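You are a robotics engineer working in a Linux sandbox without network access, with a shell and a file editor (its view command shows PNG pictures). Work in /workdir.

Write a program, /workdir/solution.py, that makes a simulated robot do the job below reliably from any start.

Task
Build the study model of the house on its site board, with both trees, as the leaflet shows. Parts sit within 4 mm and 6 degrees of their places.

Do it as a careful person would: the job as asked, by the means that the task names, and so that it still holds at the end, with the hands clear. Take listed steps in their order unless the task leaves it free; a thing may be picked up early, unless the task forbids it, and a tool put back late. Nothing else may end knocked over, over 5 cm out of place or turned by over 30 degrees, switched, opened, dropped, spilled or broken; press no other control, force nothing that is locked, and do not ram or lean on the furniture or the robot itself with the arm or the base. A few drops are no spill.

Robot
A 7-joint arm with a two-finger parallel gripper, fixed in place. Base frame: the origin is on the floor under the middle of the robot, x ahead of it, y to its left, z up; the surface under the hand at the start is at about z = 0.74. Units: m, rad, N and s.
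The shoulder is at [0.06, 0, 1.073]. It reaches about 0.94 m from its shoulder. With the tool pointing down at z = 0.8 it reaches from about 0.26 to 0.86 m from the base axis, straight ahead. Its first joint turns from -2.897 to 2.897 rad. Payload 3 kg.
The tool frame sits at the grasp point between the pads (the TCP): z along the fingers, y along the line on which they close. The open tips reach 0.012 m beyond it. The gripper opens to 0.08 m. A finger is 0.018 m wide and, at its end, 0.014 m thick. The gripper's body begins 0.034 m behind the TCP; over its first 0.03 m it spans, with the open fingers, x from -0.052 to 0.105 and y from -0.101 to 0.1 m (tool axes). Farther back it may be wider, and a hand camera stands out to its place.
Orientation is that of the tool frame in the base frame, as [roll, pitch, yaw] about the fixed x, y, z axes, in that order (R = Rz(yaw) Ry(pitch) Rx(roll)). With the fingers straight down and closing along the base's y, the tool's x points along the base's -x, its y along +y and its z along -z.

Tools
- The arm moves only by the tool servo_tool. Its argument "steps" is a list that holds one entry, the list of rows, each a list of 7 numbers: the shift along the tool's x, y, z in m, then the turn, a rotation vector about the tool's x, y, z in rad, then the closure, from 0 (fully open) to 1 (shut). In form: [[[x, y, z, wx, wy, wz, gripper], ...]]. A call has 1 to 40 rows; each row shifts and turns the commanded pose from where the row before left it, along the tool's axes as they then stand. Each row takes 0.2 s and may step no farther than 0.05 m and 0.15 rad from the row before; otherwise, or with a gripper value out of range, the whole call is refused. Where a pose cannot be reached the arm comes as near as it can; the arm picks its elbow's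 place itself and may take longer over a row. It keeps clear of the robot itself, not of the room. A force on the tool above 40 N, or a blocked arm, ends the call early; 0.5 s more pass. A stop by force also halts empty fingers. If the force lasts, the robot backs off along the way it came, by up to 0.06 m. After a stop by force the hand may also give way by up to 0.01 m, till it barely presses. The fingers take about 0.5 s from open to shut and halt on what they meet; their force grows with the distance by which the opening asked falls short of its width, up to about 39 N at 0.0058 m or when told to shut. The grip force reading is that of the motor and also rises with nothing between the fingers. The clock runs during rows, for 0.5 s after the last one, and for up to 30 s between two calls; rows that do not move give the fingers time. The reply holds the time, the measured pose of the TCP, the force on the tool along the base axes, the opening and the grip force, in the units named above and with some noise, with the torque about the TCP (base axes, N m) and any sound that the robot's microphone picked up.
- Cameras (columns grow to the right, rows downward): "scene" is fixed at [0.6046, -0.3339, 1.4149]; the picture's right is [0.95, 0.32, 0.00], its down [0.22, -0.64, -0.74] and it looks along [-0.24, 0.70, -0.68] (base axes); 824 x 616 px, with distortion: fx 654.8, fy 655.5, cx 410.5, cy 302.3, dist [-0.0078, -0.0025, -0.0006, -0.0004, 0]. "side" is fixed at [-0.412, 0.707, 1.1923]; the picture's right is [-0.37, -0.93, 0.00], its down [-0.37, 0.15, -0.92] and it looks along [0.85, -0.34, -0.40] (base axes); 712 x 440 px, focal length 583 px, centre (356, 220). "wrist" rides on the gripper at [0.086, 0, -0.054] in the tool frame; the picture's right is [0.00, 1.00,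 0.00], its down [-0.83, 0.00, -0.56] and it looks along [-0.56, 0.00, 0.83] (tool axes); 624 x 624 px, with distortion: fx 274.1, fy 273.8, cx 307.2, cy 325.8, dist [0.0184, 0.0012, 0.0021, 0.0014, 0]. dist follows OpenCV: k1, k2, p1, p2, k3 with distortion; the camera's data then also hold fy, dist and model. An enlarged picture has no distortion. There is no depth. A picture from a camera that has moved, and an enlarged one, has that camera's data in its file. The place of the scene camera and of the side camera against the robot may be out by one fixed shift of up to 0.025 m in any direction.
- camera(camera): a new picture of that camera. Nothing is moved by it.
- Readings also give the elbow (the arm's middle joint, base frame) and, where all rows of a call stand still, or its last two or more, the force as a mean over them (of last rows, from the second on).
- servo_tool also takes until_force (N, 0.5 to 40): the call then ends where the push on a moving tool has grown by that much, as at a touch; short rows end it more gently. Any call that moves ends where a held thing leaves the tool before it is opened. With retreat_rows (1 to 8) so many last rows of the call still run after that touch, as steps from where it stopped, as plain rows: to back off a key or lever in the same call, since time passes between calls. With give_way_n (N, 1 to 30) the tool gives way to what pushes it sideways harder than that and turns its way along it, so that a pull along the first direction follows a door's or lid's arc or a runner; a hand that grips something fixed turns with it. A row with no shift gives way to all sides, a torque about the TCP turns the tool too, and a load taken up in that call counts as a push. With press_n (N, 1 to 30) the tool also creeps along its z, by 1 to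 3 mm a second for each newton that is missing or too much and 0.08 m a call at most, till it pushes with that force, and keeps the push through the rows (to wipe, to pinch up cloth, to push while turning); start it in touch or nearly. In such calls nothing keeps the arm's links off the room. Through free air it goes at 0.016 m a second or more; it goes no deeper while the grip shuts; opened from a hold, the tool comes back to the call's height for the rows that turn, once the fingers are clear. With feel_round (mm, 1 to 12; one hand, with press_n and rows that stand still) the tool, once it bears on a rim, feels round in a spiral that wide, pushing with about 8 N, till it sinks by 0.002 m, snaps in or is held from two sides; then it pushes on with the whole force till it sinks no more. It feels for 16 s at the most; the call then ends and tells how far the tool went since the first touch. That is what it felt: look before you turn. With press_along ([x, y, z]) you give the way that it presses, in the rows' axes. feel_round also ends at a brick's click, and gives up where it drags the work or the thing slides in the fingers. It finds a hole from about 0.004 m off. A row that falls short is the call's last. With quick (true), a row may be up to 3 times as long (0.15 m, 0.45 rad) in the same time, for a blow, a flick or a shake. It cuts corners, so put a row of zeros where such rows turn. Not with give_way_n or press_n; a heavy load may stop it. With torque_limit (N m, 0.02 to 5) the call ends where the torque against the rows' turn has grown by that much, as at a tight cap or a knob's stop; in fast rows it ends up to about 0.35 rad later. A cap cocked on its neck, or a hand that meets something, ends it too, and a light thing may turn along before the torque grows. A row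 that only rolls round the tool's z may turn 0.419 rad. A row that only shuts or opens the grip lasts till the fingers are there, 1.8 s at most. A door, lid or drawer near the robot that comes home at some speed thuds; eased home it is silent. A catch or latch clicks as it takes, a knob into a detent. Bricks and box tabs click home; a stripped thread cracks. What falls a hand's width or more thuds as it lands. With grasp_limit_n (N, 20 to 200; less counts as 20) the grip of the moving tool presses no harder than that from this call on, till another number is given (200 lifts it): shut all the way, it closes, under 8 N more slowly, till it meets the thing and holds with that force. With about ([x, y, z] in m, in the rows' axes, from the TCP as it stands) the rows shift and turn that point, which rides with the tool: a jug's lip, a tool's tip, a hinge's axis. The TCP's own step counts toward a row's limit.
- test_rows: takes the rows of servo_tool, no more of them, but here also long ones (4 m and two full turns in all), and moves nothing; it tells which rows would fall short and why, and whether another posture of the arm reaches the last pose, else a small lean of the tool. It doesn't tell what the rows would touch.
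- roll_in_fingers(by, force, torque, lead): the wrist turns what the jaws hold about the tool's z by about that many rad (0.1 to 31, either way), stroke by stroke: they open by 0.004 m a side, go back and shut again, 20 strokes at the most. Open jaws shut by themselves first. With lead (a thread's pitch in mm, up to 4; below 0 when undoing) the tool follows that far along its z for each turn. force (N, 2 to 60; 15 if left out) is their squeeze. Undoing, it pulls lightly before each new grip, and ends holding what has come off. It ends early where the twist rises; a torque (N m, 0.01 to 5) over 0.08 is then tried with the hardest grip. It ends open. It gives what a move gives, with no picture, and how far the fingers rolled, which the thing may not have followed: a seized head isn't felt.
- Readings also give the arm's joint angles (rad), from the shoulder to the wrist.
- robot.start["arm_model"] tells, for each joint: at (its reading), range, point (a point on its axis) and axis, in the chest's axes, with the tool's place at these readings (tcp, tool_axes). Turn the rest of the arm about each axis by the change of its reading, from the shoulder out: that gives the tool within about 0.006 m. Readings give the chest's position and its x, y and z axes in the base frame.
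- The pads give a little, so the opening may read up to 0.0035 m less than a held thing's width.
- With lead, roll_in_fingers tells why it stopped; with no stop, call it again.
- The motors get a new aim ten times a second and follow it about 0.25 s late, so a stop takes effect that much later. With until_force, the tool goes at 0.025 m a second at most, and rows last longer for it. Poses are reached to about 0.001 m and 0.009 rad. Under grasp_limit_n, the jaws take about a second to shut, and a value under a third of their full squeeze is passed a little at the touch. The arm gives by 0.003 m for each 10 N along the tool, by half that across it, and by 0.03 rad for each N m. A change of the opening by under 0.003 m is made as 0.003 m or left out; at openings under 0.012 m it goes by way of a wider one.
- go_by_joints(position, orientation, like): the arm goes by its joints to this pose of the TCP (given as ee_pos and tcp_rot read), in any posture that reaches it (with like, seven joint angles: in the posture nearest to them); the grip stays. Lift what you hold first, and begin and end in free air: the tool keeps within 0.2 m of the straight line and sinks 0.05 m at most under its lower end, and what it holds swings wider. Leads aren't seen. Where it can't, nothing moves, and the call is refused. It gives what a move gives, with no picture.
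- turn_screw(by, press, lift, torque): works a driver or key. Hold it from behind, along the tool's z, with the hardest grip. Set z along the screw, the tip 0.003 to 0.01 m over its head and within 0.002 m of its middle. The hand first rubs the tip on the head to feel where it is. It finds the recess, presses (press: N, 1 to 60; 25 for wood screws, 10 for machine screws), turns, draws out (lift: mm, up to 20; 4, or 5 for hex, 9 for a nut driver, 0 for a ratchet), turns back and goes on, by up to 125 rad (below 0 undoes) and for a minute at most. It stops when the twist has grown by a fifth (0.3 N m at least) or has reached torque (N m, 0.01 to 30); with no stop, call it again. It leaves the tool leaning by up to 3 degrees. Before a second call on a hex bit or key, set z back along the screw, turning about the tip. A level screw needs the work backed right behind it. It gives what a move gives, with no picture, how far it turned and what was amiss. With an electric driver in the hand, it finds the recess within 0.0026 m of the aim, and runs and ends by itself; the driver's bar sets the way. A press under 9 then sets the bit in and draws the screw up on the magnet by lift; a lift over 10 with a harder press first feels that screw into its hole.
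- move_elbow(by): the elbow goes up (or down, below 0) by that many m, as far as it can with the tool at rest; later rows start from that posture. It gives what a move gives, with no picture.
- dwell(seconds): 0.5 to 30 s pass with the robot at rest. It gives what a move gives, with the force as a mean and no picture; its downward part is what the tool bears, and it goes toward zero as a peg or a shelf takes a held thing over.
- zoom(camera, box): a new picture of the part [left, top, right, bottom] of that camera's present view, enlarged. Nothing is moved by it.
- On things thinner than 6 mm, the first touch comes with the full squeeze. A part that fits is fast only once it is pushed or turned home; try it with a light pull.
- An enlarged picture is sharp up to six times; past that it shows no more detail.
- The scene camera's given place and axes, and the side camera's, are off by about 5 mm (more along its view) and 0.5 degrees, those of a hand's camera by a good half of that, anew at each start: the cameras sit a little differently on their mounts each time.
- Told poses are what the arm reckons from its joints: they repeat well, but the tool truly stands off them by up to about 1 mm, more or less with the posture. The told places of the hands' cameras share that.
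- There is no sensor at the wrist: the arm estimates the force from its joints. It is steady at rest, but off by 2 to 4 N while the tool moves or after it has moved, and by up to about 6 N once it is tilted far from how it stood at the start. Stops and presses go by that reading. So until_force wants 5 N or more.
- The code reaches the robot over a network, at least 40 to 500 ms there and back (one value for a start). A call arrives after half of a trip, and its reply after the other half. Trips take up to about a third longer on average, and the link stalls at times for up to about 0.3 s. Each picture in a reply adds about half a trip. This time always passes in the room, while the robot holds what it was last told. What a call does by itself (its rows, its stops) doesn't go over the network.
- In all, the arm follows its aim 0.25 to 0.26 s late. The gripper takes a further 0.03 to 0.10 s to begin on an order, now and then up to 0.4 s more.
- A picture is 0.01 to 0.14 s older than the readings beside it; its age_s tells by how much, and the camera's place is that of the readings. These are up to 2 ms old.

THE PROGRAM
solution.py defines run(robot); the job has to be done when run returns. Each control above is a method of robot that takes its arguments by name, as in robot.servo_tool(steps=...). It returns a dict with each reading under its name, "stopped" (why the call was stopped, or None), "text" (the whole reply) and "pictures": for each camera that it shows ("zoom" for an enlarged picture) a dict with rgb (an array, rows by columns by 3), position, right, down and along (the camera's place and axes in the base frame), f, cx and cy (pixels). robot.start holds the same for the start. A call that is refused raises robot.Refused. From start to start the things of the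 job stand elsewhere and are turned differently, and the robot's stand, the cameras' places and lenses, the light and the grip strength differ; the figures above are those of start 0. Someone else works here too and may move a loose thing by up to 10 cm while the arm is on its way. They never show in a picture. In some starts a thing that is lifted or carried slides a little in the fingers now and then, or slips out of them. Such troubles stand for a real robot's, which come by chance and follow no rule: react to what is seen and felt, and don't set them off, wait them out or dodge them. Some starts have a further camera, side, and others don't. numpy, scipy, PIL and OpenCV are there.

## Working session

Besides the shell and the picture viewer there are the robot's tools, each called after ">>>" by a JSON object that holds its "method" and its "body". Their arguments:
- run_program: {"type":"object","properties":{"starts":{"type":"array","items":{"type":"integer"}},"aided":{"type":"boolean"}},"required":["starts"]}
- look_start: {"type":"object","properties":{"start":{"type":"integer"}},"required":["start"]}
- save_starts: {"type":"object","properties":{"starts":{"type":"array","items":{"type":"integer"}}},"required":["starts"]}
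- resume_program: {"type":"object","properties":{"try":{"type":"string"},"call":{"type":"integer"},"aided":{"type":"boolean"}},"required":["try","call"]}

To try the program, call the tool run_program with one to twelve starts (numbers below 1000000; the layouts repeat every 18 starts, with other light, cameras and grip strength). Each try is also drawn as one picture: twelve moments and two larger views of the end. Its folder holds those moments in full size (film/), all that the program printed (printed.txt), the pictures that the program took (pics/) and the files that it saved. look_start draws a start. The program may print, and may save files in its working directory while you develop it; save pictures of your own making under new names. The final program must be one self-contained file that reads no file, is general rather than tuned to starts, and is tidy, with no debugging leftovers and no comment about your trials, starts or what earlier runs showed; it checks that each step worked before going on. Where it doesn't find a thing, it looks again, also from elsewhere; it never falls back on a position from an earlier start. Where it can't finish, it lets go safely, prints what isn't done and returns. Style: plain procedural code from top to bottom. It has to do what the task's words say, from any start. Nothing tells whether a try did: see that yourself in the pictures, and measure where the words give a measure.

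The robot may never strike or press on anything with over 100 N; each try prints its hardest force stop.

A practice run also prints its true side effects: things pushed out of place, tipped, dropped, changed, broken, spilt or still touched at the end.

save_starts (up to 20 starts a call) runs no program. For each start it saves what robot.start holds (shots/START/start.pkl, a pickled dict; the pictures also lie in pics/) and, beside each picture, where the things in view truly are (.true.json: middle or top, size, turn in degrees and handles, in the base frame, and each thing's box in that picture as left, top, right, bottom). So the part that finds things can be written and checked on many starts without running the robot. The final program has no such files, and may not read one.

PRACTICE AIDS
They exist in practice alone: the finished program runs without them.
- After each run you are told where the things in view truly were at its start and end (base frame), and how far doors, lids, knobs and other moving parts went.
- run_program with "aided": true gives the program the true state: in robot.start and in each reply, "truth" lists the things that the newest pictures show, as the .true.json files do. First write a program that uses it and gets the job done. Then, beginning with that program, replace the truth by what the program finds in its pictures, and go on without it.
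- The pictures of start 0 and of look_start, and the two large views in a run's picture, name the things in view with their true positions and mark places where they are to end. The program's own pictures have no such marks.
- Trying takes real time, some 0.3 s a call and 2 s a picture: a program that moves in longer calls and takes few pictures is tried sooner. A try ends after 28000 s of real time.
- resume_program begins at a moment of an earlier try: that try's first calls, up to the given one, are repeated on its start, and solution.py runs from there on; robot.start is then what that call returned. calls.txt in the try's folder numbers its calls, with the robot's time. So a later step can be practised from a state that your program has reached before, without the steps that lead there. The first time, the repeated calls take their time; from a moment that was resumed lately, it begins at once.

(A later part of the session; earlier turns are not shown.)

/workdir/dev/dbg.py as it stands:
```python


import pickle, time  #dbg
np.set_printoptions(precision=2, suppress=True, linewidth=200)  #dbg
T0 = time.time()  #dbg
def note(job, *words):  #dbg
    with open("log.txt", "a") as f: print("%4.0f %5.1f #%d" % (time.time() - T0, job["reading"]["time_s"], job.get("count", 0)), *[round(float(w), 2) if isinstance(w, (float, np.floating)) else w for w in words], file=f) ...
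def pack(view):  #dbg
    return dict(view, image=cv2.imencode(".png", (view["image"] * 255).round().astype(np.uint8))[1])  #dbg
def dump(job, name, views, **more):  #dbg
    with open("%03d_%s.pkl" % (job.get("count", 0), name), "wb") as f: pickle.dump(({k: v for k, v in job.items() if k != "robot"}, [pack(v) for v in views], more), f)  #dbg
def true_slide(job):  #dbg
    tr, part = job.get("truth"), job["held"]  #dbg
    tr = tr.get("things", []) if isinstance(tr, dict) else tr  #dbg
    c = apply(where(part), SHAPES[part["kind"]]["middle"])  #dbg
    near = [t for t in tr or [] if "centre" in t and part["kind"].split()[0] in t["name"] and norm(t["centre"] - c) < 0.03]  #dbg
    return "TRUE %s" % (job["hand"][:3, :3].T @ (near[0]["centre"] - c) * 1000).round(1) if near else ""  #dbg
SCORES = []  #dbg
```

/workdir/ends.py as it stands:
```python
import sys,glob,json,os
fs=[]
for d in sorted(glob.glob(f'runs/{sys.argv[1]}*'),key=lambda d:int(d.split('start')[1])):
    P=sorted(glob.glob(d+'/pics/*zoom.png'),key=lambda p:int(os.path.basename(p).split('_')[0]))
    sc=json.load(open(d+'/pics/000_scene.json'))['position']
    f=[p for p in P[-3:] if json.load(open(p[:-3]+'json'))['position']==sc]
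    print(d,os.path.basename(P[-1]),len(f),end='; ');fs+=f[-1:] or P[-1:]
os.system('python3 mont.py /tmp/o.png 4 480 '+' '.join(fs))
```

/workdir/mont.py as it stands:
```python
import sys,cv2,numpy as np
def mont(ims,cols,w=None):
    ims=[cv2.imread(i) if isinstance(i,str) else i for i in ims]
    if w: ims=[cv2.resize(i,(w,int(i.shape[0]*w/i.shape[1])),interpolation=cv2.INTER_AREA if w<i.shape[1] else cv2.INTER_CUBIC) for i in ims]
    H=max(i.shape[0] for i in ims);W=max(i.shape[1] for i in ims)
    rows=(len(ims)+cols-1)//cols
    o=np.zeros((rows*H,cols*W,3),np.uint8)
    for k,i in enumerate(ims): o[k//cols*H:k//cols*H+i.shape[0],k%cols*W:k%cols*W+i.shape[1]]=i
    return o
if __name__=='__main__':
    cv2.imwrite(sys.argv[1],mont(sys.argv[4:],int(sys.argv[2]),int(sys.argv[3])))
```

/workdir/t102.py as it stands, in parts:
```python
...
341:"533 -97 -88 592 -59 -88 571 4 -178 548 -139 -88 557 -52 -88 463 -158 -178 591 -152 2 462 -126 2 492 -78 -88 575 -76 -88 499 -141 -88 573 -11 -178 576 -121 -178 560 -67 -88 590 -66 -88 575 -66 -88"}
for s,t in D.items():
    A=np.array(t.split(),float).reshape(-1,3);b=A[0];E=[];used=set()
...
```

View /tmp/o.png

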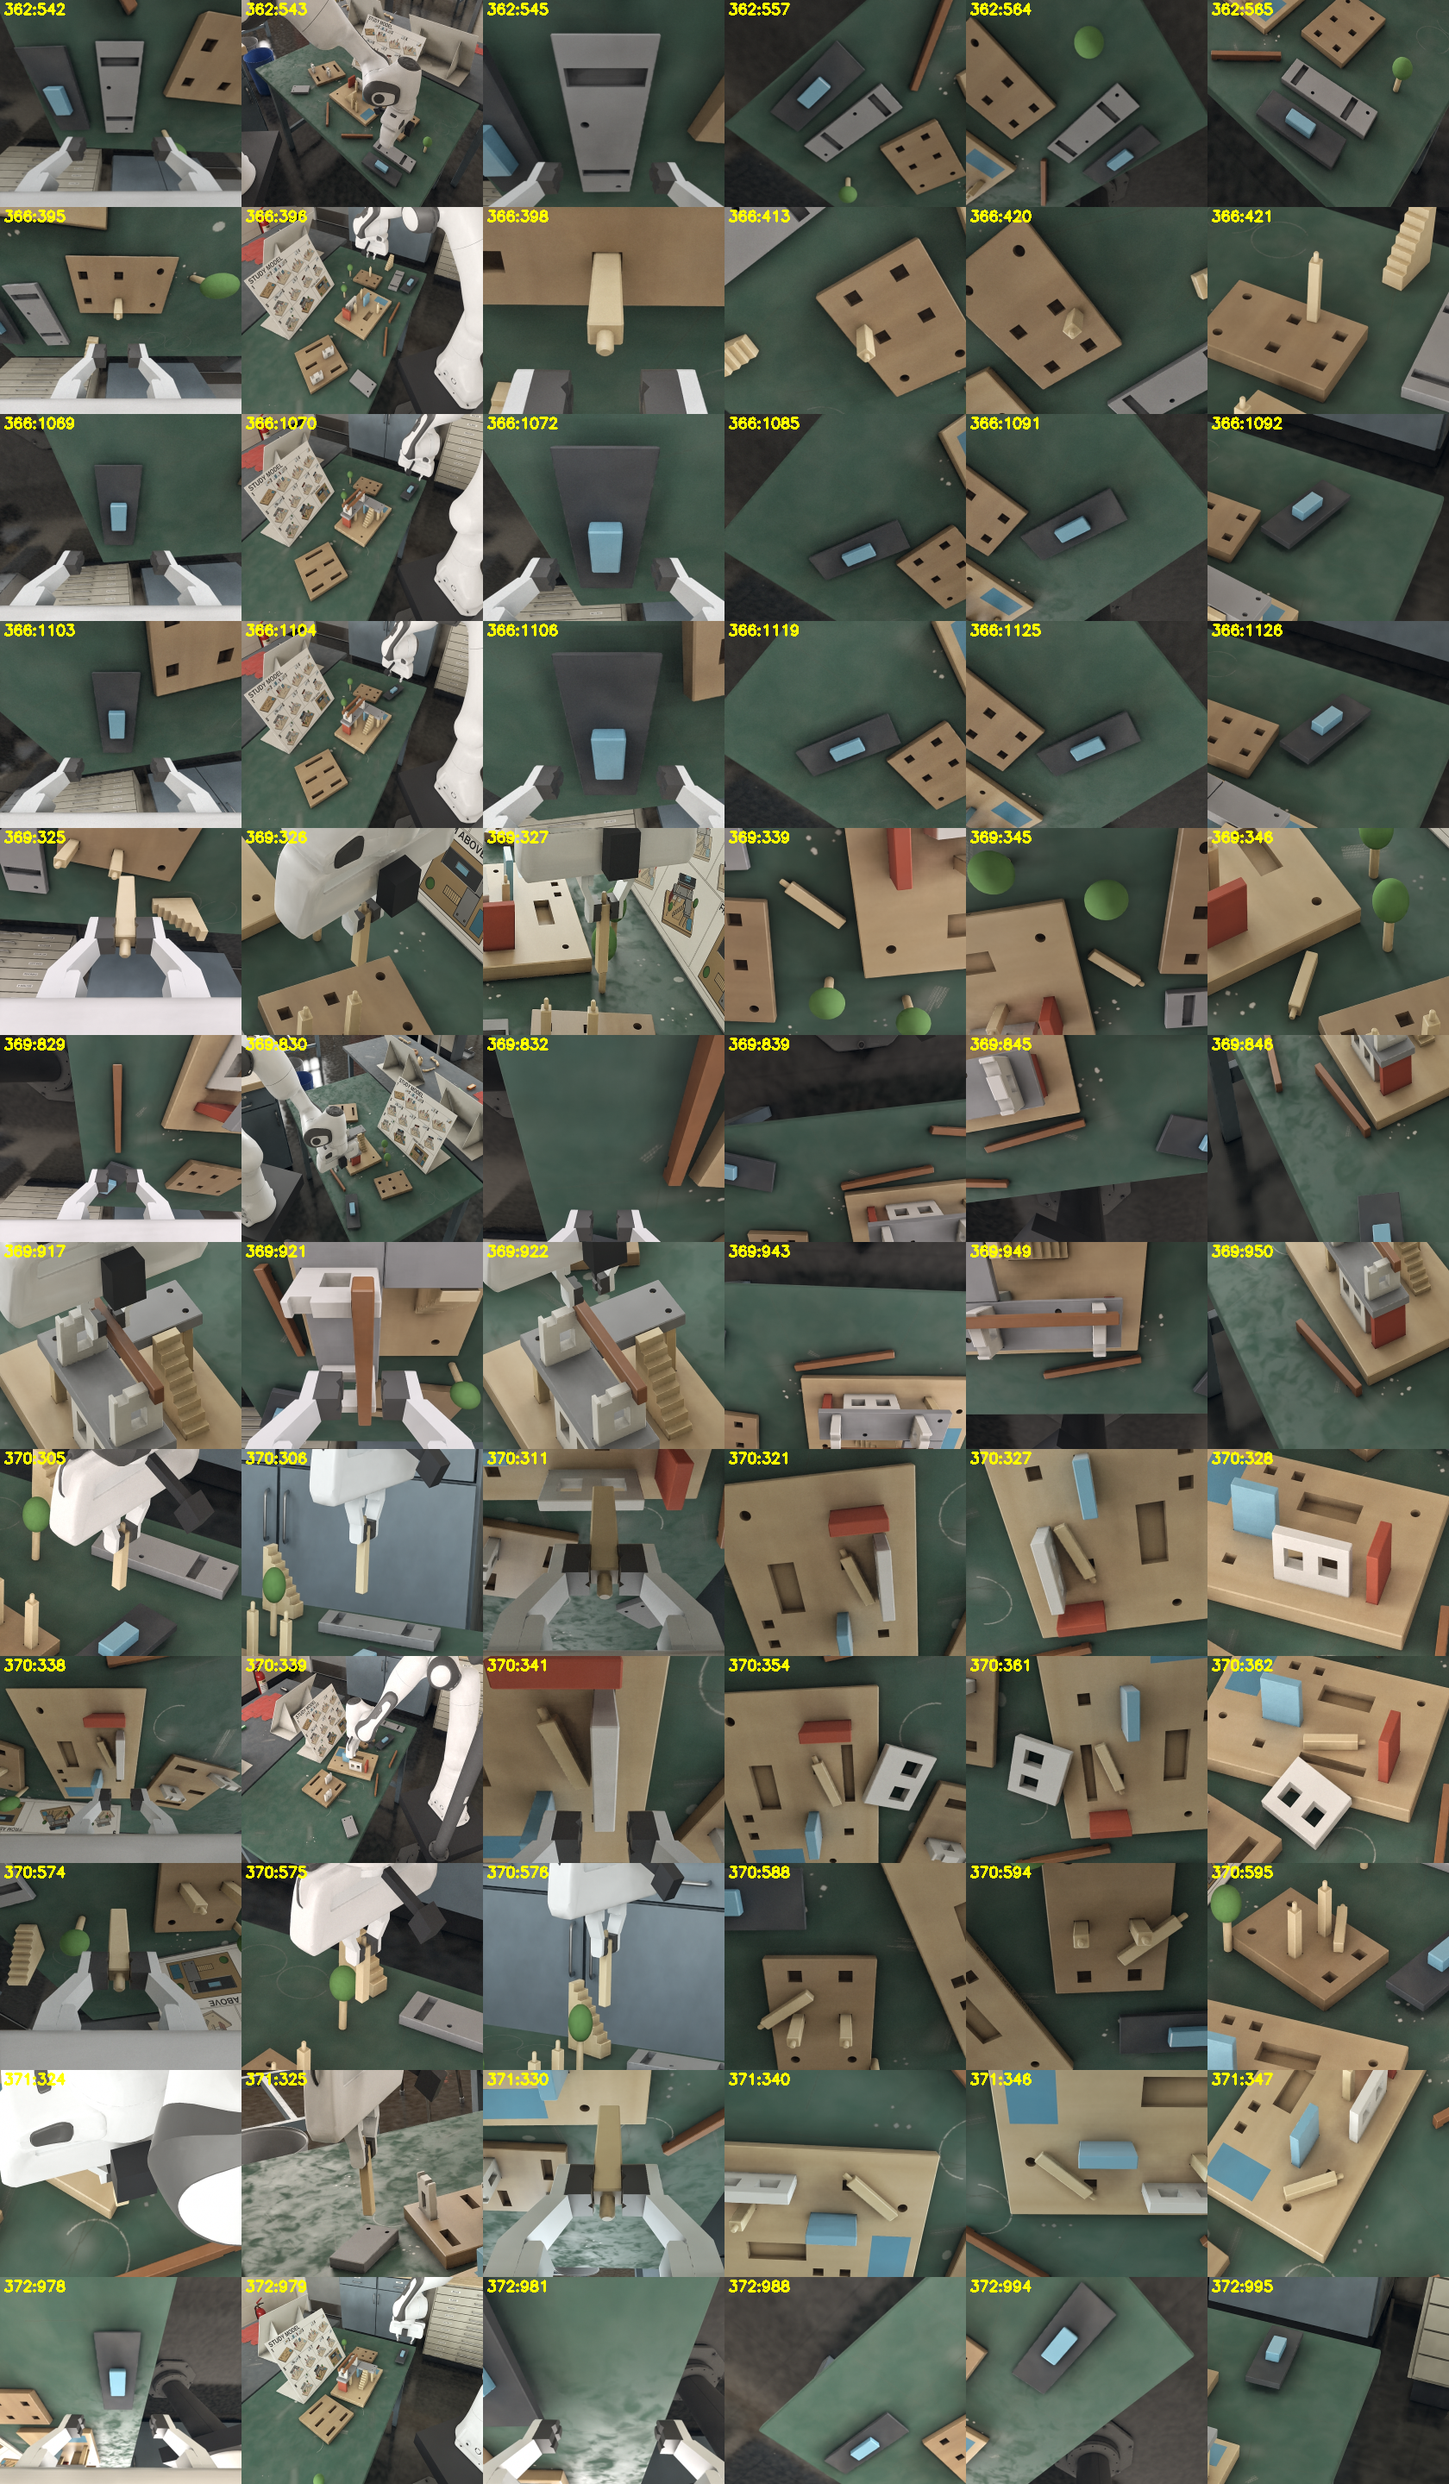

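```bash
cd /workdir && cat dev/noside.py && cat build.py && grep -n 'job\["fixed"\]\|"fixed"\|robot.start' solution.py
```

```text
_new_job = new_job
def new_job(robot):
    job = _new_job(robot)
    if colour_cast(robot.start["pictures"]["wrist"]["rgb"].astype(np.float32) / 255)[2] < 0:
        job["fixed"].pop("side", None)
        print("no side camera")
    return job
import sys,glob
final='final' in sys.argv
files=sorted(glob.glob('/workdir/src/*.py'))
if not final: files.insert(1,'/workdir/dev/dbg.py')
files+=[a for a in sys.argv[1:] if a.endswith('.py')]
s=''.join(open(f).read() for f in files)
if final: s=''.join(l for l in s.splitlines(True) if not l.rstrip().endswith('#dbg'))
import re
s=re.sub(r'\n{2,}(# -{20})', r'\n\n\n\1', s)
s=re.sub(r'\n{4,}', '\n\n\n', s)
open('/workdir/solution.py','w').write(s);compile(s,'solution.py','exec');print(len(s.splitlines()),'lines')
625:    clouds += [camera["T"][:3, 3] + 0.05 * ring(8) + z * UP for camera in job["fixed"].values() for z in (-0.04, 0.04)]
718:    chain = [job["hand_link"], job["mount"]] if name == "wrist" else [job["fixed"][name]]
1165:    for name in job["fixed"]:
1204:    for name, camera in job["fixed"].items():
1253:    start = robot.start
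1263:           "fixed": {name: link(told_camera(picture), [0.02] * 3 + [0.01] * 3)
1361:    for camera in [tool @ job["mount"]["T"]] + [job["fixed"][name]["T"] for name in job["trusted"]]:
```

```bash
cd /workdir && sed -n 1250,1275p solution.py && cat > dev/noside2.py <<'E'


_run = run


def run(robot):
    robot.start["pictures"].pop("side", None)
    print("cameras:", list(robot.start["pictures"]))
    _run(robot)
E
python3 build.py dev/noside2.py final
```

```text
def new_job(robot):
    start = robot.start
    hand = pose(Rotation.from_euler("xyz", start["tcp_rot"]).as_matrix(), start["ee_pos"])
    mount = inv(hand) @ told_camera(start["pictures"]["wrist"])
    shoulder = np.add(start["chest position"], start["arm_model"]["point"][1])
    things = [new_thing(kind) for kind in ("site board", *FURNISHINGS, *PARTS)]
    job = {"robot": robot, "things": things, "board": things[0], "held": None, "table": TABLE_HEIGHT,
           "shoulder": shoulder, "top": shoulder[:2] + ring(16)[:, :2],
           "rolls": np.array(start["arm_model"]["range"][6]), "aim": hand, "aim_doubt": np.eye(6), "closure": 0.0,
           "told_mount": mount, "mount": link(mount, [4 * MM] * 3 + [0.008] * 3), "casts": {}, "trusted": set(),
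           "refuted": [], "in vain": [], "trouble": "no hold brings the part to its seat",
           "fixed": {name: link(told_camera(picture), [0.02] * 3 + [0.01] * 3)
                     for name, picture in start["pictures"].items() if name != "wrist"}}
    right = unit(np.multiply(start["pictures"]["scene"]["right"], [1, 1, 0]))
    job["axes"] = np.array([right, np.cross(UP, right)])
    take_reading(job, start)
    return job


# ---------------------------------------------------------------- choosing a hold

def face_holds(shape, axis, low, high, swings):
    """The holds on one pair of parallel faces, which only the soft pads may touch: the tool's poses and their costs."""
    runs = [[(low + high) / 2] if k == axis else spaced(*shape["bounds"][:, k], MM) for k in range(3)]
2047 lines
```

>>> {"method": "run_program", "body": {"starts": [373,374,375,376,377,378]}}

```text
start 373: the program ran to its end; ended at 765 s after 813 calls; force stops 0; side effects: none; picture: runs/059_start373/film.png
truly, at the start (base frame, m): site board middle [0.383, 0.428, 0.749], turned 135.0 degrees; window wall middle [0.262, 0.697, 0.778], turned -42.0 degrees; red wall middle [0.183, 0.673, 0.778], turned -42.0 degrees; blue wall middle [0.199, 0.565, 0.778], turned -42.0 degrees; model column middle [0.537, 0.236, 0.782], turned -45.0 degrees; model column middle [0.572, 0.201, 0.782], turned -45.0 degrees; model column middle [0.576, 0.275, 0.782], turned -45.0 degrees; model column middle [0.611, 0.24, 0.782], turned -45.0 degrees; model staircase middle [0.652, 0.135, 0.778], turned -147.0 degrees; long floor slab middle [0.532, 0.088, 0.746], turned 128.0 degrees; terrace slab middle [0.06, 0.419, 0.746], turned -125.0 degrees; notched wall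 middle [0.246, 0.617, 0.772], turned -42.0 degrees; notched wall middle [0.137, 0.621, 0.772], turned -42.0 degrees; roof beam middle [0.226, 0.286, 0.748], turned -2.0 degrees; roof beam middle [0.389, 0.19, 0.748], turned -81.0 degrees; roof slab middle [0.479, 0.02, 0.757], turned -47.0 degrees
truly, at the end (base frame, m): site board middle [0.383, 0.428, 0.749], turned 135.0 degrees; window wall middle [0.366, 0.361, 0.78], turned -45.0 degrees; red wall middle [0.424, 0.328, 0.78], turned -136.0 degrees; blue wall middle [0.345, 0.449, 0.78], turned -46.0 degrees; model column middle [0.396, 0.378, 0.784], turned 135.0 degrees; model column middle [0.417, 0.498, 0.784], turned 45.0 degrees; model column middle [0.394, 0.52, 0.784], turned 134.0 degrees; model column middle [0.304, 0.429, 0.784], turned 44.0 degrees; model staircase middle [0.427, 0.441, 0.786], turned 135.0 degrees; long floor slab middle [0.368, 0.384, 0.818], turned 135.0 degrees; terrace slab middle [0.38, 0.484, 0.818], turned 135.0 degrees; notched wall middle [0.414, 0.338, 0.843], turned -135.0 degrees; notched wall middle [0.336, 0.417, 0.843], turned 45.0 degrees; roof beam middle [0.386, 0.388, 0.868], turned -45.0 degrees; roof beam middle [0.364, 0.367, 0.868], turned -45.0 degrees; roof slab middle [0.375, 0.378, 0.882], turned -46.0 degrees
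cameras: ['scene', 'wrist']

start 374: the program ran to its end; ended at 930 s after 918 calls; force stops 0; side effects: none; picture: runs/059_start374/film.png
truly, at the start (base frame, m): site board middle [0.456, 0.357, 0.749], turned -45.0 degrees; window wall middle [0.274, 0.678, 0.778], turned -31.0 degrees; red wall middle [0.202, 0.64, 0.778], turned -31.0 degrees; blue wall middle [0.238, 0.536, 0.778], turned -31.0 degrees; model column middle [0.696, 0.254, 0.782], turned -27.0 degrees; model column middle [0.741, 0.231, 0.782], turned -27.0 degrees; model column middle [0.721, 0.303, 0.782], turned -27.0 degrees; model column middle [0.766, 0.28, 0.782], turned -27.0 degrees; model staircase middle [0.86, 0.226, 0.778], turned 150.0 degrees; long floor slab middle [0.651, 0.141, 0.746], turned -38.0 degrees; terrace slab middle [0.078, 0.513, 0.746], turned -135.0 degrees; notched wall middle [0.274, 0.597, 0.772], turned -31.0 degrees; notched wall middle [0.166, 0.579, 0.772], turned -31.0 degrees; roof beam middle [0.295, 0.301, 0.748], turned 122.0 degrees; roof beam middle [0.416, 0.155, 0.748], turned -24.0 degrees; roof slab middle [0.558, 0.037, 0.757], turned -46.0 degrees
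truly, at the end (base frame, m): site board middle [0.456, 0.357, 0.749], turned -45.0 degrees; window wall middle [0.473, 0.425, 0.78], turned -45.0 degrees; red wall middle [0.415, 0.457, 0.78], turned -135.0 degrees; blue wall middle [0.496, 0.337, 0.78], turned -45.0 degrees; model column middle [0.443, 0.408, 0.784], turned -45.0 degrees; model column middle [0.424, 0.288, 0.784], turned 45.0 degrees; model column middle [0.535, 0.358, 0.784], turned 45.0 degrees; model column middle [0.446, 0.266, 0.784], turned 135.0 degrees; model staircase middle [0.413, 0.344, 0.786], turned -45.0 degrees; long floor slab middle [0.472, 0.401, 0.818], turned -45.0 degrees; terrace slab middle [0.46, 0.303, 0.818], turned -45.0 degrees; notched wall middle [0.425, 0.447, 0.843], turned -135.0 degrees; notched wall middle [0.504, 0.37, 0.843], turned -135.0 degrees; roof beam middle [0.454, 0.398, 0.868], turned 135.0 degrees; roof beam middle [0.475, 0.42, 0.868], turned -45.0 degrees; roof slab middle [0.465, 0.409, 0.882], turned -45.0 degrees
cameras: ['scene', 'wrist']

start 375: the program ran to its end; ended at 836 s after 824 calls; force stops 0; side effects: none; picture: runs/059_start375/film.png
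truly, at the start (base frame, m): site board middle [0.254, 0.545, 0.749], turned -38.0 degrees; window wall middle [0.161, 0.83, 0.778], turned -45.0 degrees; red wall middle [0.082, 0.809, 0.778], turned -45.0 degrees; blue wall middle [0.092, 0.701, 0.778], turned -45.0 degrees; model column middle [0.408, 0.38, 0.782], turned -47.0 degrees; model column middle [0.442, 0.344, 0.782], turned -47.0 degrees; model column middle [0.448, 0.418, 0.782], turned -47.0 degrees; model column middle [0.483, 0.381, 0.782], turned -47.0 degrees; model staircase middle [0.565, 0.218, 0.778], turned 123.0 degrees; long floor slab middle [0.434, 0.24, 0.746], turned -50.0 degrees; terrace slab middle [-0.094, 0.708, 0.746], turned -110.0 degrees; notched wall middle [0.142, 0.75, 0.772], turned -45.0 degrees; notched wall middle [0.033, 0.76, 0.772], turned -45.0 degrees; roof beam middle [0.118, 0.434, 0.748], turned -44.0 degrees; roof beam middle [0.253, 0.28, 0.748], turned 99.0 degrees; roof slab middle [0.375, 0.128, 0.757], turned -25.0 degrees
truly, at the end (base frame, m): site board middle [0.254, 0.545, 0.749], turned -38.0 degrees; window wall middle [0.263, 0.615, 0.78], turned -38.0 degrees; red wall middle [0.202, 0.641, 0.78], turned 51.0 degrees; blue wall middle [0.296, 0.53, 0.78], turned -38.0 degrees; model column middle [0.235, 0.594, 0.784], turned 142.0 degrees; model column middle [0.23, 0.472, 0.784], turned 52.0 degrees; model column middle [0.333, 0.554, 0.784], turned -129.0 degrees; model column middle [0.255, 0.453, 0.784], turned -38.0 degrees; model staircase middle [0.213, 0.527, 0.786], turned -38.0 degrees; long floor slab middle [0.265, 0.591, 0.818], turned -38.0 degrees; terrace slab middle [0.265, 0.491, 0.818], turned -38.0 degrees; notched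 wall middle [0.214, 0.632, 0.843], turned 52.0 degrees; notched wall middle [0.3, 0.563, 0.843], turned 52.0 degrees; roof beam middle [0.248, 0.586, 0.868], turned -38.0 degrees; roof beam middle [0.266, 0.61, 0.868], turned 142.0 degrees; roof slab middle [0.257, 0.598, 0.882], turned 142.0 degrees
cameras: ['scene', 'wrist']

start 376: the program ran to its end; ended at 933 s after 895 calls; force stops 0; side effects: none; picture: runs/059_start376/film.png
truly, at the start (base frame, m): site board middle [0.423, 0.386, 0.749], turned -44.0 degrees; window wall middle [0.296, 0.661, 0.778], turned -58.0 degrees; red wall middle [0.214, 0.66, 0.778], turned -58.0 degrees; blue wall middle [0.199, 0.552, 0.778], turned -58.0 degrees; model column middle [0.587, 0.261, 0.782], turned -59.0 degrees; model column middle [0.612, 0.218, 0.782], turned -59.0 degrees; model column middle [0.634, 0.289, 0.782], turned -59.0 degrees; model column middle [0.659, 0.246, 0.782], turned -59.0 degrees; model staircase middle [0.721, -0.018, 0.778], turned 39.0 degrees; long floor slab middle [0.625, 0.083, 0.746], turned -45.0 degrees; terrace slab middle [0.088, 0.505, 0.746], turned -142.0 degrees; notched wall middle [0.259, 0.589, 0.772], turned -58.0 degrees; notched wall middle [0.155, 0.623, 0.772], turned -58.0 degrees; roof beam middle [0.275, 0.356, 0.748], turned -51.0 degrees; roof beam middle [0.391, 0.203, 0.748], turned -21.0 degrees; roof slab middle [0.59, -0.04, 0.757], turned -43.0 degrees
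truly, at the end (base frame, m): site board middle [0.423, 0.386, 0.749], turned -44.0 degrees; window wall middle [0.44, 0.454, 0.78], turned -44.0 degrees; red wall middle [0.381, 0.486, 0.78], turned -134.0 degrees; blue wall middle [0.462, 0.367, 0.78], turned -44.0 degrees; model column middle [0.409, 0.437, 0.784], turned -44.0 degrees; model column middle [0.391, 0.317, 0.784], turned 46.0 degrees; model column middle [0.503, 0.387, 0.784], turned 46.0 degrees; model column middle [0.415, 0.294, 0.784], turned 136.0 degrees; model staircase middle [0.38, 0.372, 0.786], turned -44.0 degrees; long floor slab middle [0.439, 0.431, 0.818], turned -44.0 degrees; terrace slab middle [0.428, 0.331, 0.818], turned -44.0 degrees; notched wall middle [0.393, 0.477, 0.843], turned -134.0 degrees; notched wall middle [0.471, 0.4, 0.843], turned -135.0 degrees; roof beam middle [0.443, 0.449, 0.868], turned -44.0 degrees; roof beam middle [0.422, 0.428, 0.868], turned 135.0 degrees; roof slab middle [0.432, 0.439, 0.882], turned 135.0 degrees
cameras: ['scene', 'wrist']

start 377: the program ran to its end; ended at 949 s after 974 calls; force stops 0; side effects: none; picture: runs/059_start377/film.png
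truly, at the start (base frame, m): site board middle [0.532, -0.097, 0.749], turned -88.0 degrees; window wall middle [0.603, 0.189, 0.778], turned -97.0 degrees; red wall middle [0.539, 0.239, 0.778], turned -97.0 degrees; blue wall middle [0.459, 0.165, 0.778], turned -97.0 degrees; model column middle [0.488, -0.329, 0.782], turned -90.0 degrees; model column middle [0.488, -0.379, 0.782], turned -90.0 degrees; model column middle [0.543, -0.329, 0.782], turned -90.0 degrees; model column middle [0.543, -0.379, 0.782], turned -90.0 degrees; model staircase middle [0.579, -0.492, 0.778], turned -78.0 degrees; long floor slab middle [0.398, -0.398, 0.746], turned -87.0 degrees; terrace slab middle [0.345, 0.272, 0.746], turned -8.0 degrees; notched wall middle [0.529, 0.156, 0.772], turned -97.0 degrees; notched wall middle [0.469, 0.248, 0.772], turned -97.0 degrees; roof beam middle [0.379, -0.062, 0.748], turned -67.0 degrees; roof beam middle [0.3, -0.05, 0.748], turned -80.0 degrees; roof slab middle [0.314, -0.428, 0.757], turned -90.0 degrees
truly, at the end (base frame, m): site board middle [0.532, -0.097, 0.749], turned -88.0 degrees; window wall middle [0.591, -0.059, 0.78], turned -88.0 degrees; red wall middle [0.571, 0.004, 0.78], turned 2.0 degrees; blue wall middle [0.547, -0.139, 0.78], turned -88.0 degrees; model column middle [0.557, -0.051, 0.784], turned -88.0 degrees; model column middle [0.462, -0.126, 0.784], turned -178.0 degrees; model column middle [0.591, -0.151, 0.784], turned 2.0 degrees; model column middle [0.462, -0.158, 0.784], turned 92.0 degrees; model staircase middle [0.492, -0.078, 0.786], turned -88.0 degrees; long floor slab middle [0.574, -0.075, 0.818], turned -88.0 degrees; terrace slab middle [0.498, -0.14, 0.818], turned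 -88.0 degrees; notched wall middle [0.572, -0.011, 0.843], turned -178.0 degrees; notched wall middle [0.575, -0.121, 0.843], turned -178.0 degrees; roof beam middle [0.588, -0.065, 0.868], turned -88.0 degrees; roof beam middle [0.558, -0.066, 0.868], turned 92.0 degrees; roof slab middle [0.573, -0.065, 0.882], turned 92.0 degrees
cameras: ['scene', 'wrist']

start 378: the program ran to its end; ended at 1377 s after 1075 calls; force stops 0; side effects: none; picture: runs/059_start378/film.png
truly, at the start (base frame, m): site board middle [0.411, 0.438, 0.749], turned 139.0 degrees; window wall middle [0.241, 0.721, 0.778], turned -54.0 degrees; red wall middle [0.159, 0.715, 0.778], turned -54.0 degrees; blue wall middle [0.151, 0.606, 0.778], turned -54.0 degrees; model column middle [0.559, 0.31, 0.782], turned -47.0 degrees; model column middle [0.593, 0.274, 0.782], turned -47.0 degrees; model column middle [0.599, 0.348, 0.782], turned -47.0 degrees; model column middle [0.633, 0.312, 0.782], turned -47.0 degrees; model staircase middle [0.455, 0.181, 0.778], turned 23.0 degrees; long floor slab middle [0.584, 0.115, 0.746], turned 140.0 degrees; terrace slab middle [0.111, 0.489, 0.746], turned 142.0 degrees; notched wall middle [0.208, 0.646, 0.772], turned -54.0 degrees; notched wall middle [0.102, 0.674, 0.772], turned -54.0 degrees; roof beam middle [0.297, 0.222, 0.748], turned -50.0 degrees; roof beam middle [0.292, 0.325, 0.748], turned 112.0 degrees; roof slab middle [0.533, 0.042, 0.757], turned -45.0 degrees
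truly, at the end (base frame, m): site board middle [0.411, 0.438, 0.749], turned 139.0 degrees; window wall middle [0.398, 0.37, 0.78], turned -41.0 degrees; red wall middle [0.458, 0.34, 0.78], turned -132.0 degrees; blue wall middle [0.371, 0.456, 0.78], turned -42.0 degrees; model column middle [0.416, 0.53, 0.784], turned -131.0 degrees; model column middle [0.332, 0.433, 0.784], turned -42.0 degrees; model column middle [0.428, 0.389, 0.784], turned 48.0 degrees; model column middle [0.44, 0.509, 0.784], turned -42.0 degrees; model staircase middle [0.453, 0.454, 0.786], turned 139.0 degrees; long floor slab middle [0.398, 0.393, 0.818], turned 138.0 degrees; terrace slab middle [0.404, 0.493, 0.818], turned 139.0 degrees; notched wall middle [0.447, 0.35, 0.843], turned -132.0 degrees; notched wall middle [0.365, 0.423, 0.843], turned -132.0 degrees; roof beam middle [0.397, 0.376, 0.868], turned 138.0 degrees; roof beam middle [0.416, 0.399, 0.868], turned 139.0 degrees; roof slab middle [0.406, 0.388, 0.882], turned -41.0 degrees
cameras: ['scene', 'wrist']
```

```bash
cd /workdir && cp solution_final_b.py solution.py && for d in runs/059_*; do echo "== $d"; cut -c1-200 $d/printed.txt; done; python3 ends.py 059
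```

```text
== runs/059_start373
cameras: ['scene', 'wrist']
== runs/059_start374
cameras: ['scene', 'wrist']
== runs/059_start375
cameras: ['scene', 'wrist']
== runs/059_start376
cameras: ['scene', 'wrist']
== runs/059_start377
cameras: ['scene', 'wrist']
== runs/059_start378
cameras: ['scene', 'wrist']
runs/059_start373 858_zoom.png 1; runs/059_start374 967_zoom.png 1; runs/059_start375 873_zoom.png 1; runs/059_start376 945_zoom.png 1; runs/059_start377 1022_zoom.png 1; runs/059_start378 1131_zoom.png 1; 
```

View /tmp/o.png

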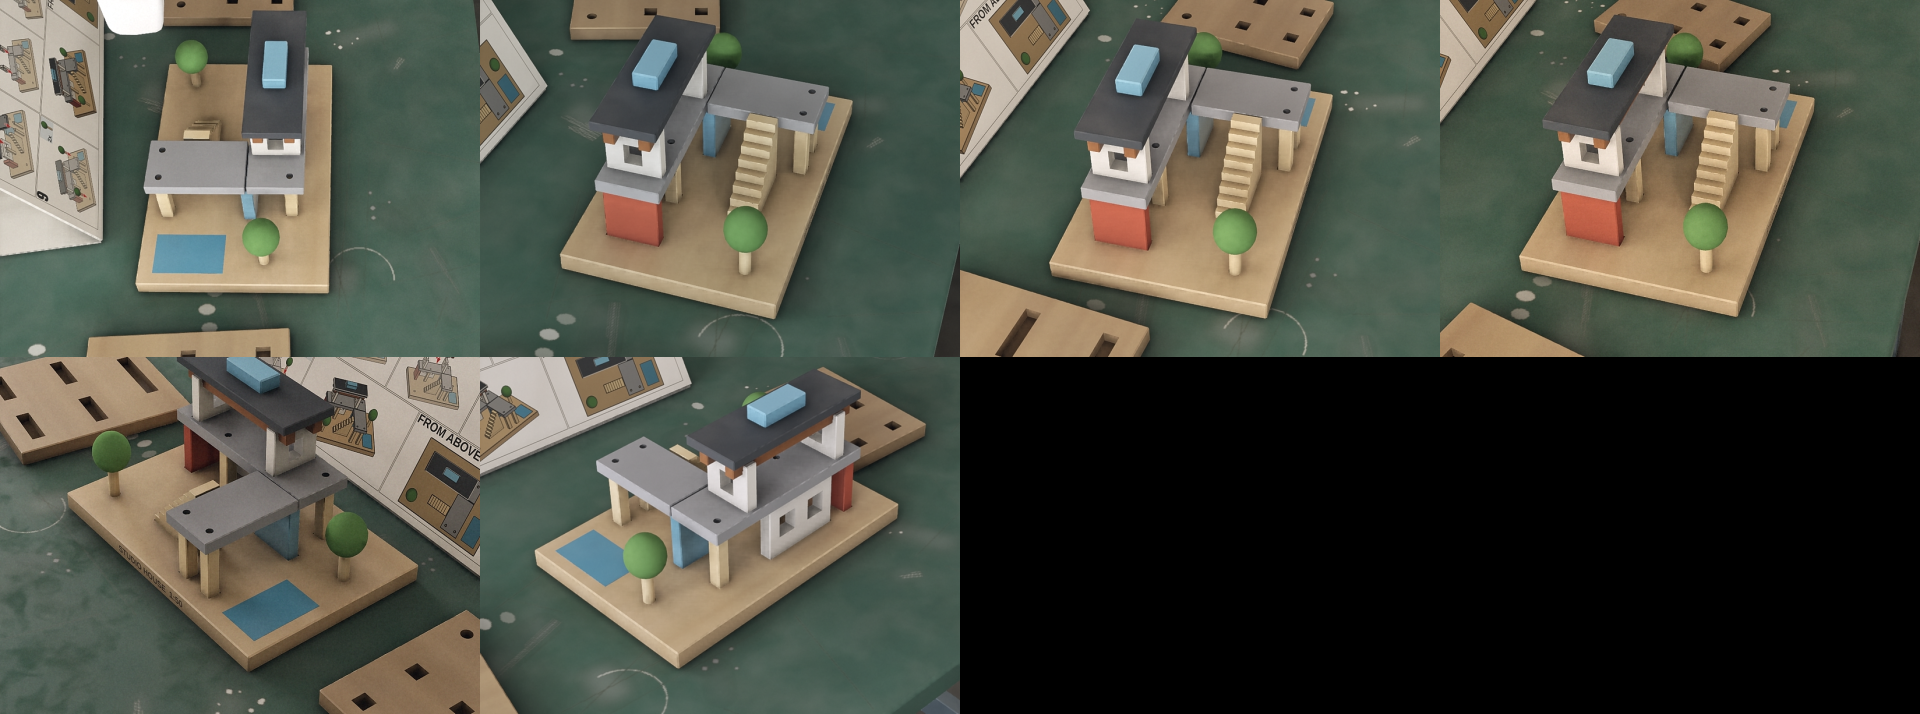

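```bash
cd /workdir && python3 - <<'E'
s=open('t102.py').read()
a=s.index('D={');b=s.index('for s,t in D')
D='''D={373:"383 428 135 366 361 -45 424 328 -136 345 449 -46 396 378 135 417 498 45 394 520 134 304 429 44 427 441 135 368 384 135 380 484 135 414 338 -135 336 417 45 386 388 -45 364 367 -45 375 378 -46",
374:"456 357 -45 473 425 -45 415 457 -135 496 337 -45 443 408 -45 424 288 45 535 358 45 446 266 135 413 344 -45 472 401 -45 460 303 -45 425 447 -135 504 370 -135 454 398 135 475 420 -45 465 409 -45",
375:"254 545 -38 263 615 -38 202 641 51 296 530 -38 235 594 142 230 472 52 333 554 -129 255 453 -38 213 527 -38 265 591 -38 265 491 -38 214 632 52 300 563 52 248 586 -38 266 610 142 257 598 142",
376:"423 386 -44 440 454 -44 381 486 -134 462 367 -44 409 437 -44 391 317 46 503 387 46 415 294 136 380 372 -44 439 431 -44 428 331 -44 393 477 -134 471 400 -135 443 449 -44 422 428 135 432 439 135",
377:"532 -97 -88 591 -59 -88 571 4 2 547 -139 -88 557 -51 -88 462 -126 -178 591 -151 2 462 -158 92 492 -78 -88 574 -75 -88 498 -140 -88 572 -11 -178 575 -121 -178 588 -65 -88 558 -66 92 573 -65 92",
378:"411 438 139 398 370 -41 458 340 -132 371 456 -42 416 530 -131 332 433 -42 428 389 48 440 509 -42 453 454 139 398 393 138 404 493 139 447 350 -132 365 423 -132 397 376 138 416 399 139 406 388 -41"}
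'''
open('t110.py','w').write((s[:a]+D+s[b:]).replace('053_','059_'))
E
python3 t110.py; cmp solution.py runs/058_start372/solution.py && echo "same as run 058"; grep -c "truth\|#dbg\|note(\|noside\|_run" solution.py; tail -62 solution.py
```

```text
373 15 parts; worst 1.7 mm 1 deg ; look-rounds 1
374 15 parts; worst 1.5 mm 0 deg ; look-rounds 2
375 15 parts; worst 1.9 mm 1 deg ; look-rounds 1
376 15 parts; worst 2.6 mm 1 deg ; look-rounds 2
377 15 parts; worst 1.2 mm 0 deg ; look-rounds 3
378 15 parts; worst 1.6 mm 1 deg ; look-rounds 5
same as run 058
0
def work_on(job, number):
    """Takes the next action toward a step of the leaflet."""
    kind = STEPS[number][0]
    free_hand(job)
    if wound_up(job):
        stand_back(job)
    spare = [thing for thing in job["things"] if thing["kind"] == kind and thing["step"] is None]
    for thing in [job["board"]] + spare + [thing for thing in job["things"] if over_board(job, thing)]:
        if not thing["found"] and not attempt(job, look_for, thing):
            spare = [other for other in spare if other is not thing]
            require(spare and thing["kind"] == kind, job["trouble"])
    for part in spare:
        if apart(kind, where(part), seat_pose(job, number)) < 2.5 * MM:
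            set_pose(part, seat_pose(job, number), base=job["board"]["chain"])
            part["step"] = number
            return
    seats = [(PARTS[later], planned_pose(job, later)) for later in open_steps(job)]
    strays = [thing for thing in loose(job) if (over_board(job, thing) or hemmed_in(job, thing))
              and all(apart(kind, where(thing), T) > 4 * MM for kind, T in seats[1:] if kind == thing["kind"])]
    for part in strays or spare:
        hold = part["kind"] == kind and len(strays) < 2 and choose_hold(job, part, twins(kind, seat_pose(job, number)))
        if hold and (hold["cost"] < POOR_HOLD or part["stood aside"]):
            pick_up(job, part, hold)
            put_in(job, number)
            return
    make_room(job, max(strays or spare[:1], key=lambda thing: around(thing, 0)[:, 2].mean()))


def open_steps(job):
    return sorted(set(range(len(STEPS))) - {thing["step"] for thing in placed(job)})


def look_over(job):
    """Looks at the finished house from all sides. A part that is out of place opens its step again."""
    free_hand(job)
    review(job, look_round(job, centre_of(job["board"]), 0.2), [job["board"]] + placed(job))


def attempt(job, action, *arguments, **options):
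    """Runs an action, and notes why if it is broken off. Tells whether it ran to its end."""
    try:
        action(job, *arguments, **options)
    except (RuntimeError, job["robot"].Refused) as trouble:
        job["trouble"] = trouble
        return False
    return True


def run(robot):
    job = new_job(robot)
    if attempt(job, survey) or attempt(job, survey):
        actions = [0] * len(STEPS)
        while open_steps(job) and max(actions) < 18:
            number = open_steps(job)[0]
            actions[number] += 1
            attempt(job, work_on, number)
            if not open_steps(job):
                attempt(job, look_over)
        attempt(job, free_hand)
        attempt(job, stand_back)
    if open_steps(job):
        print(f"Gave up: {job['trouble']}. Not done: {', '.join(PARTS[number] for number in open_steps(job))}.")
```

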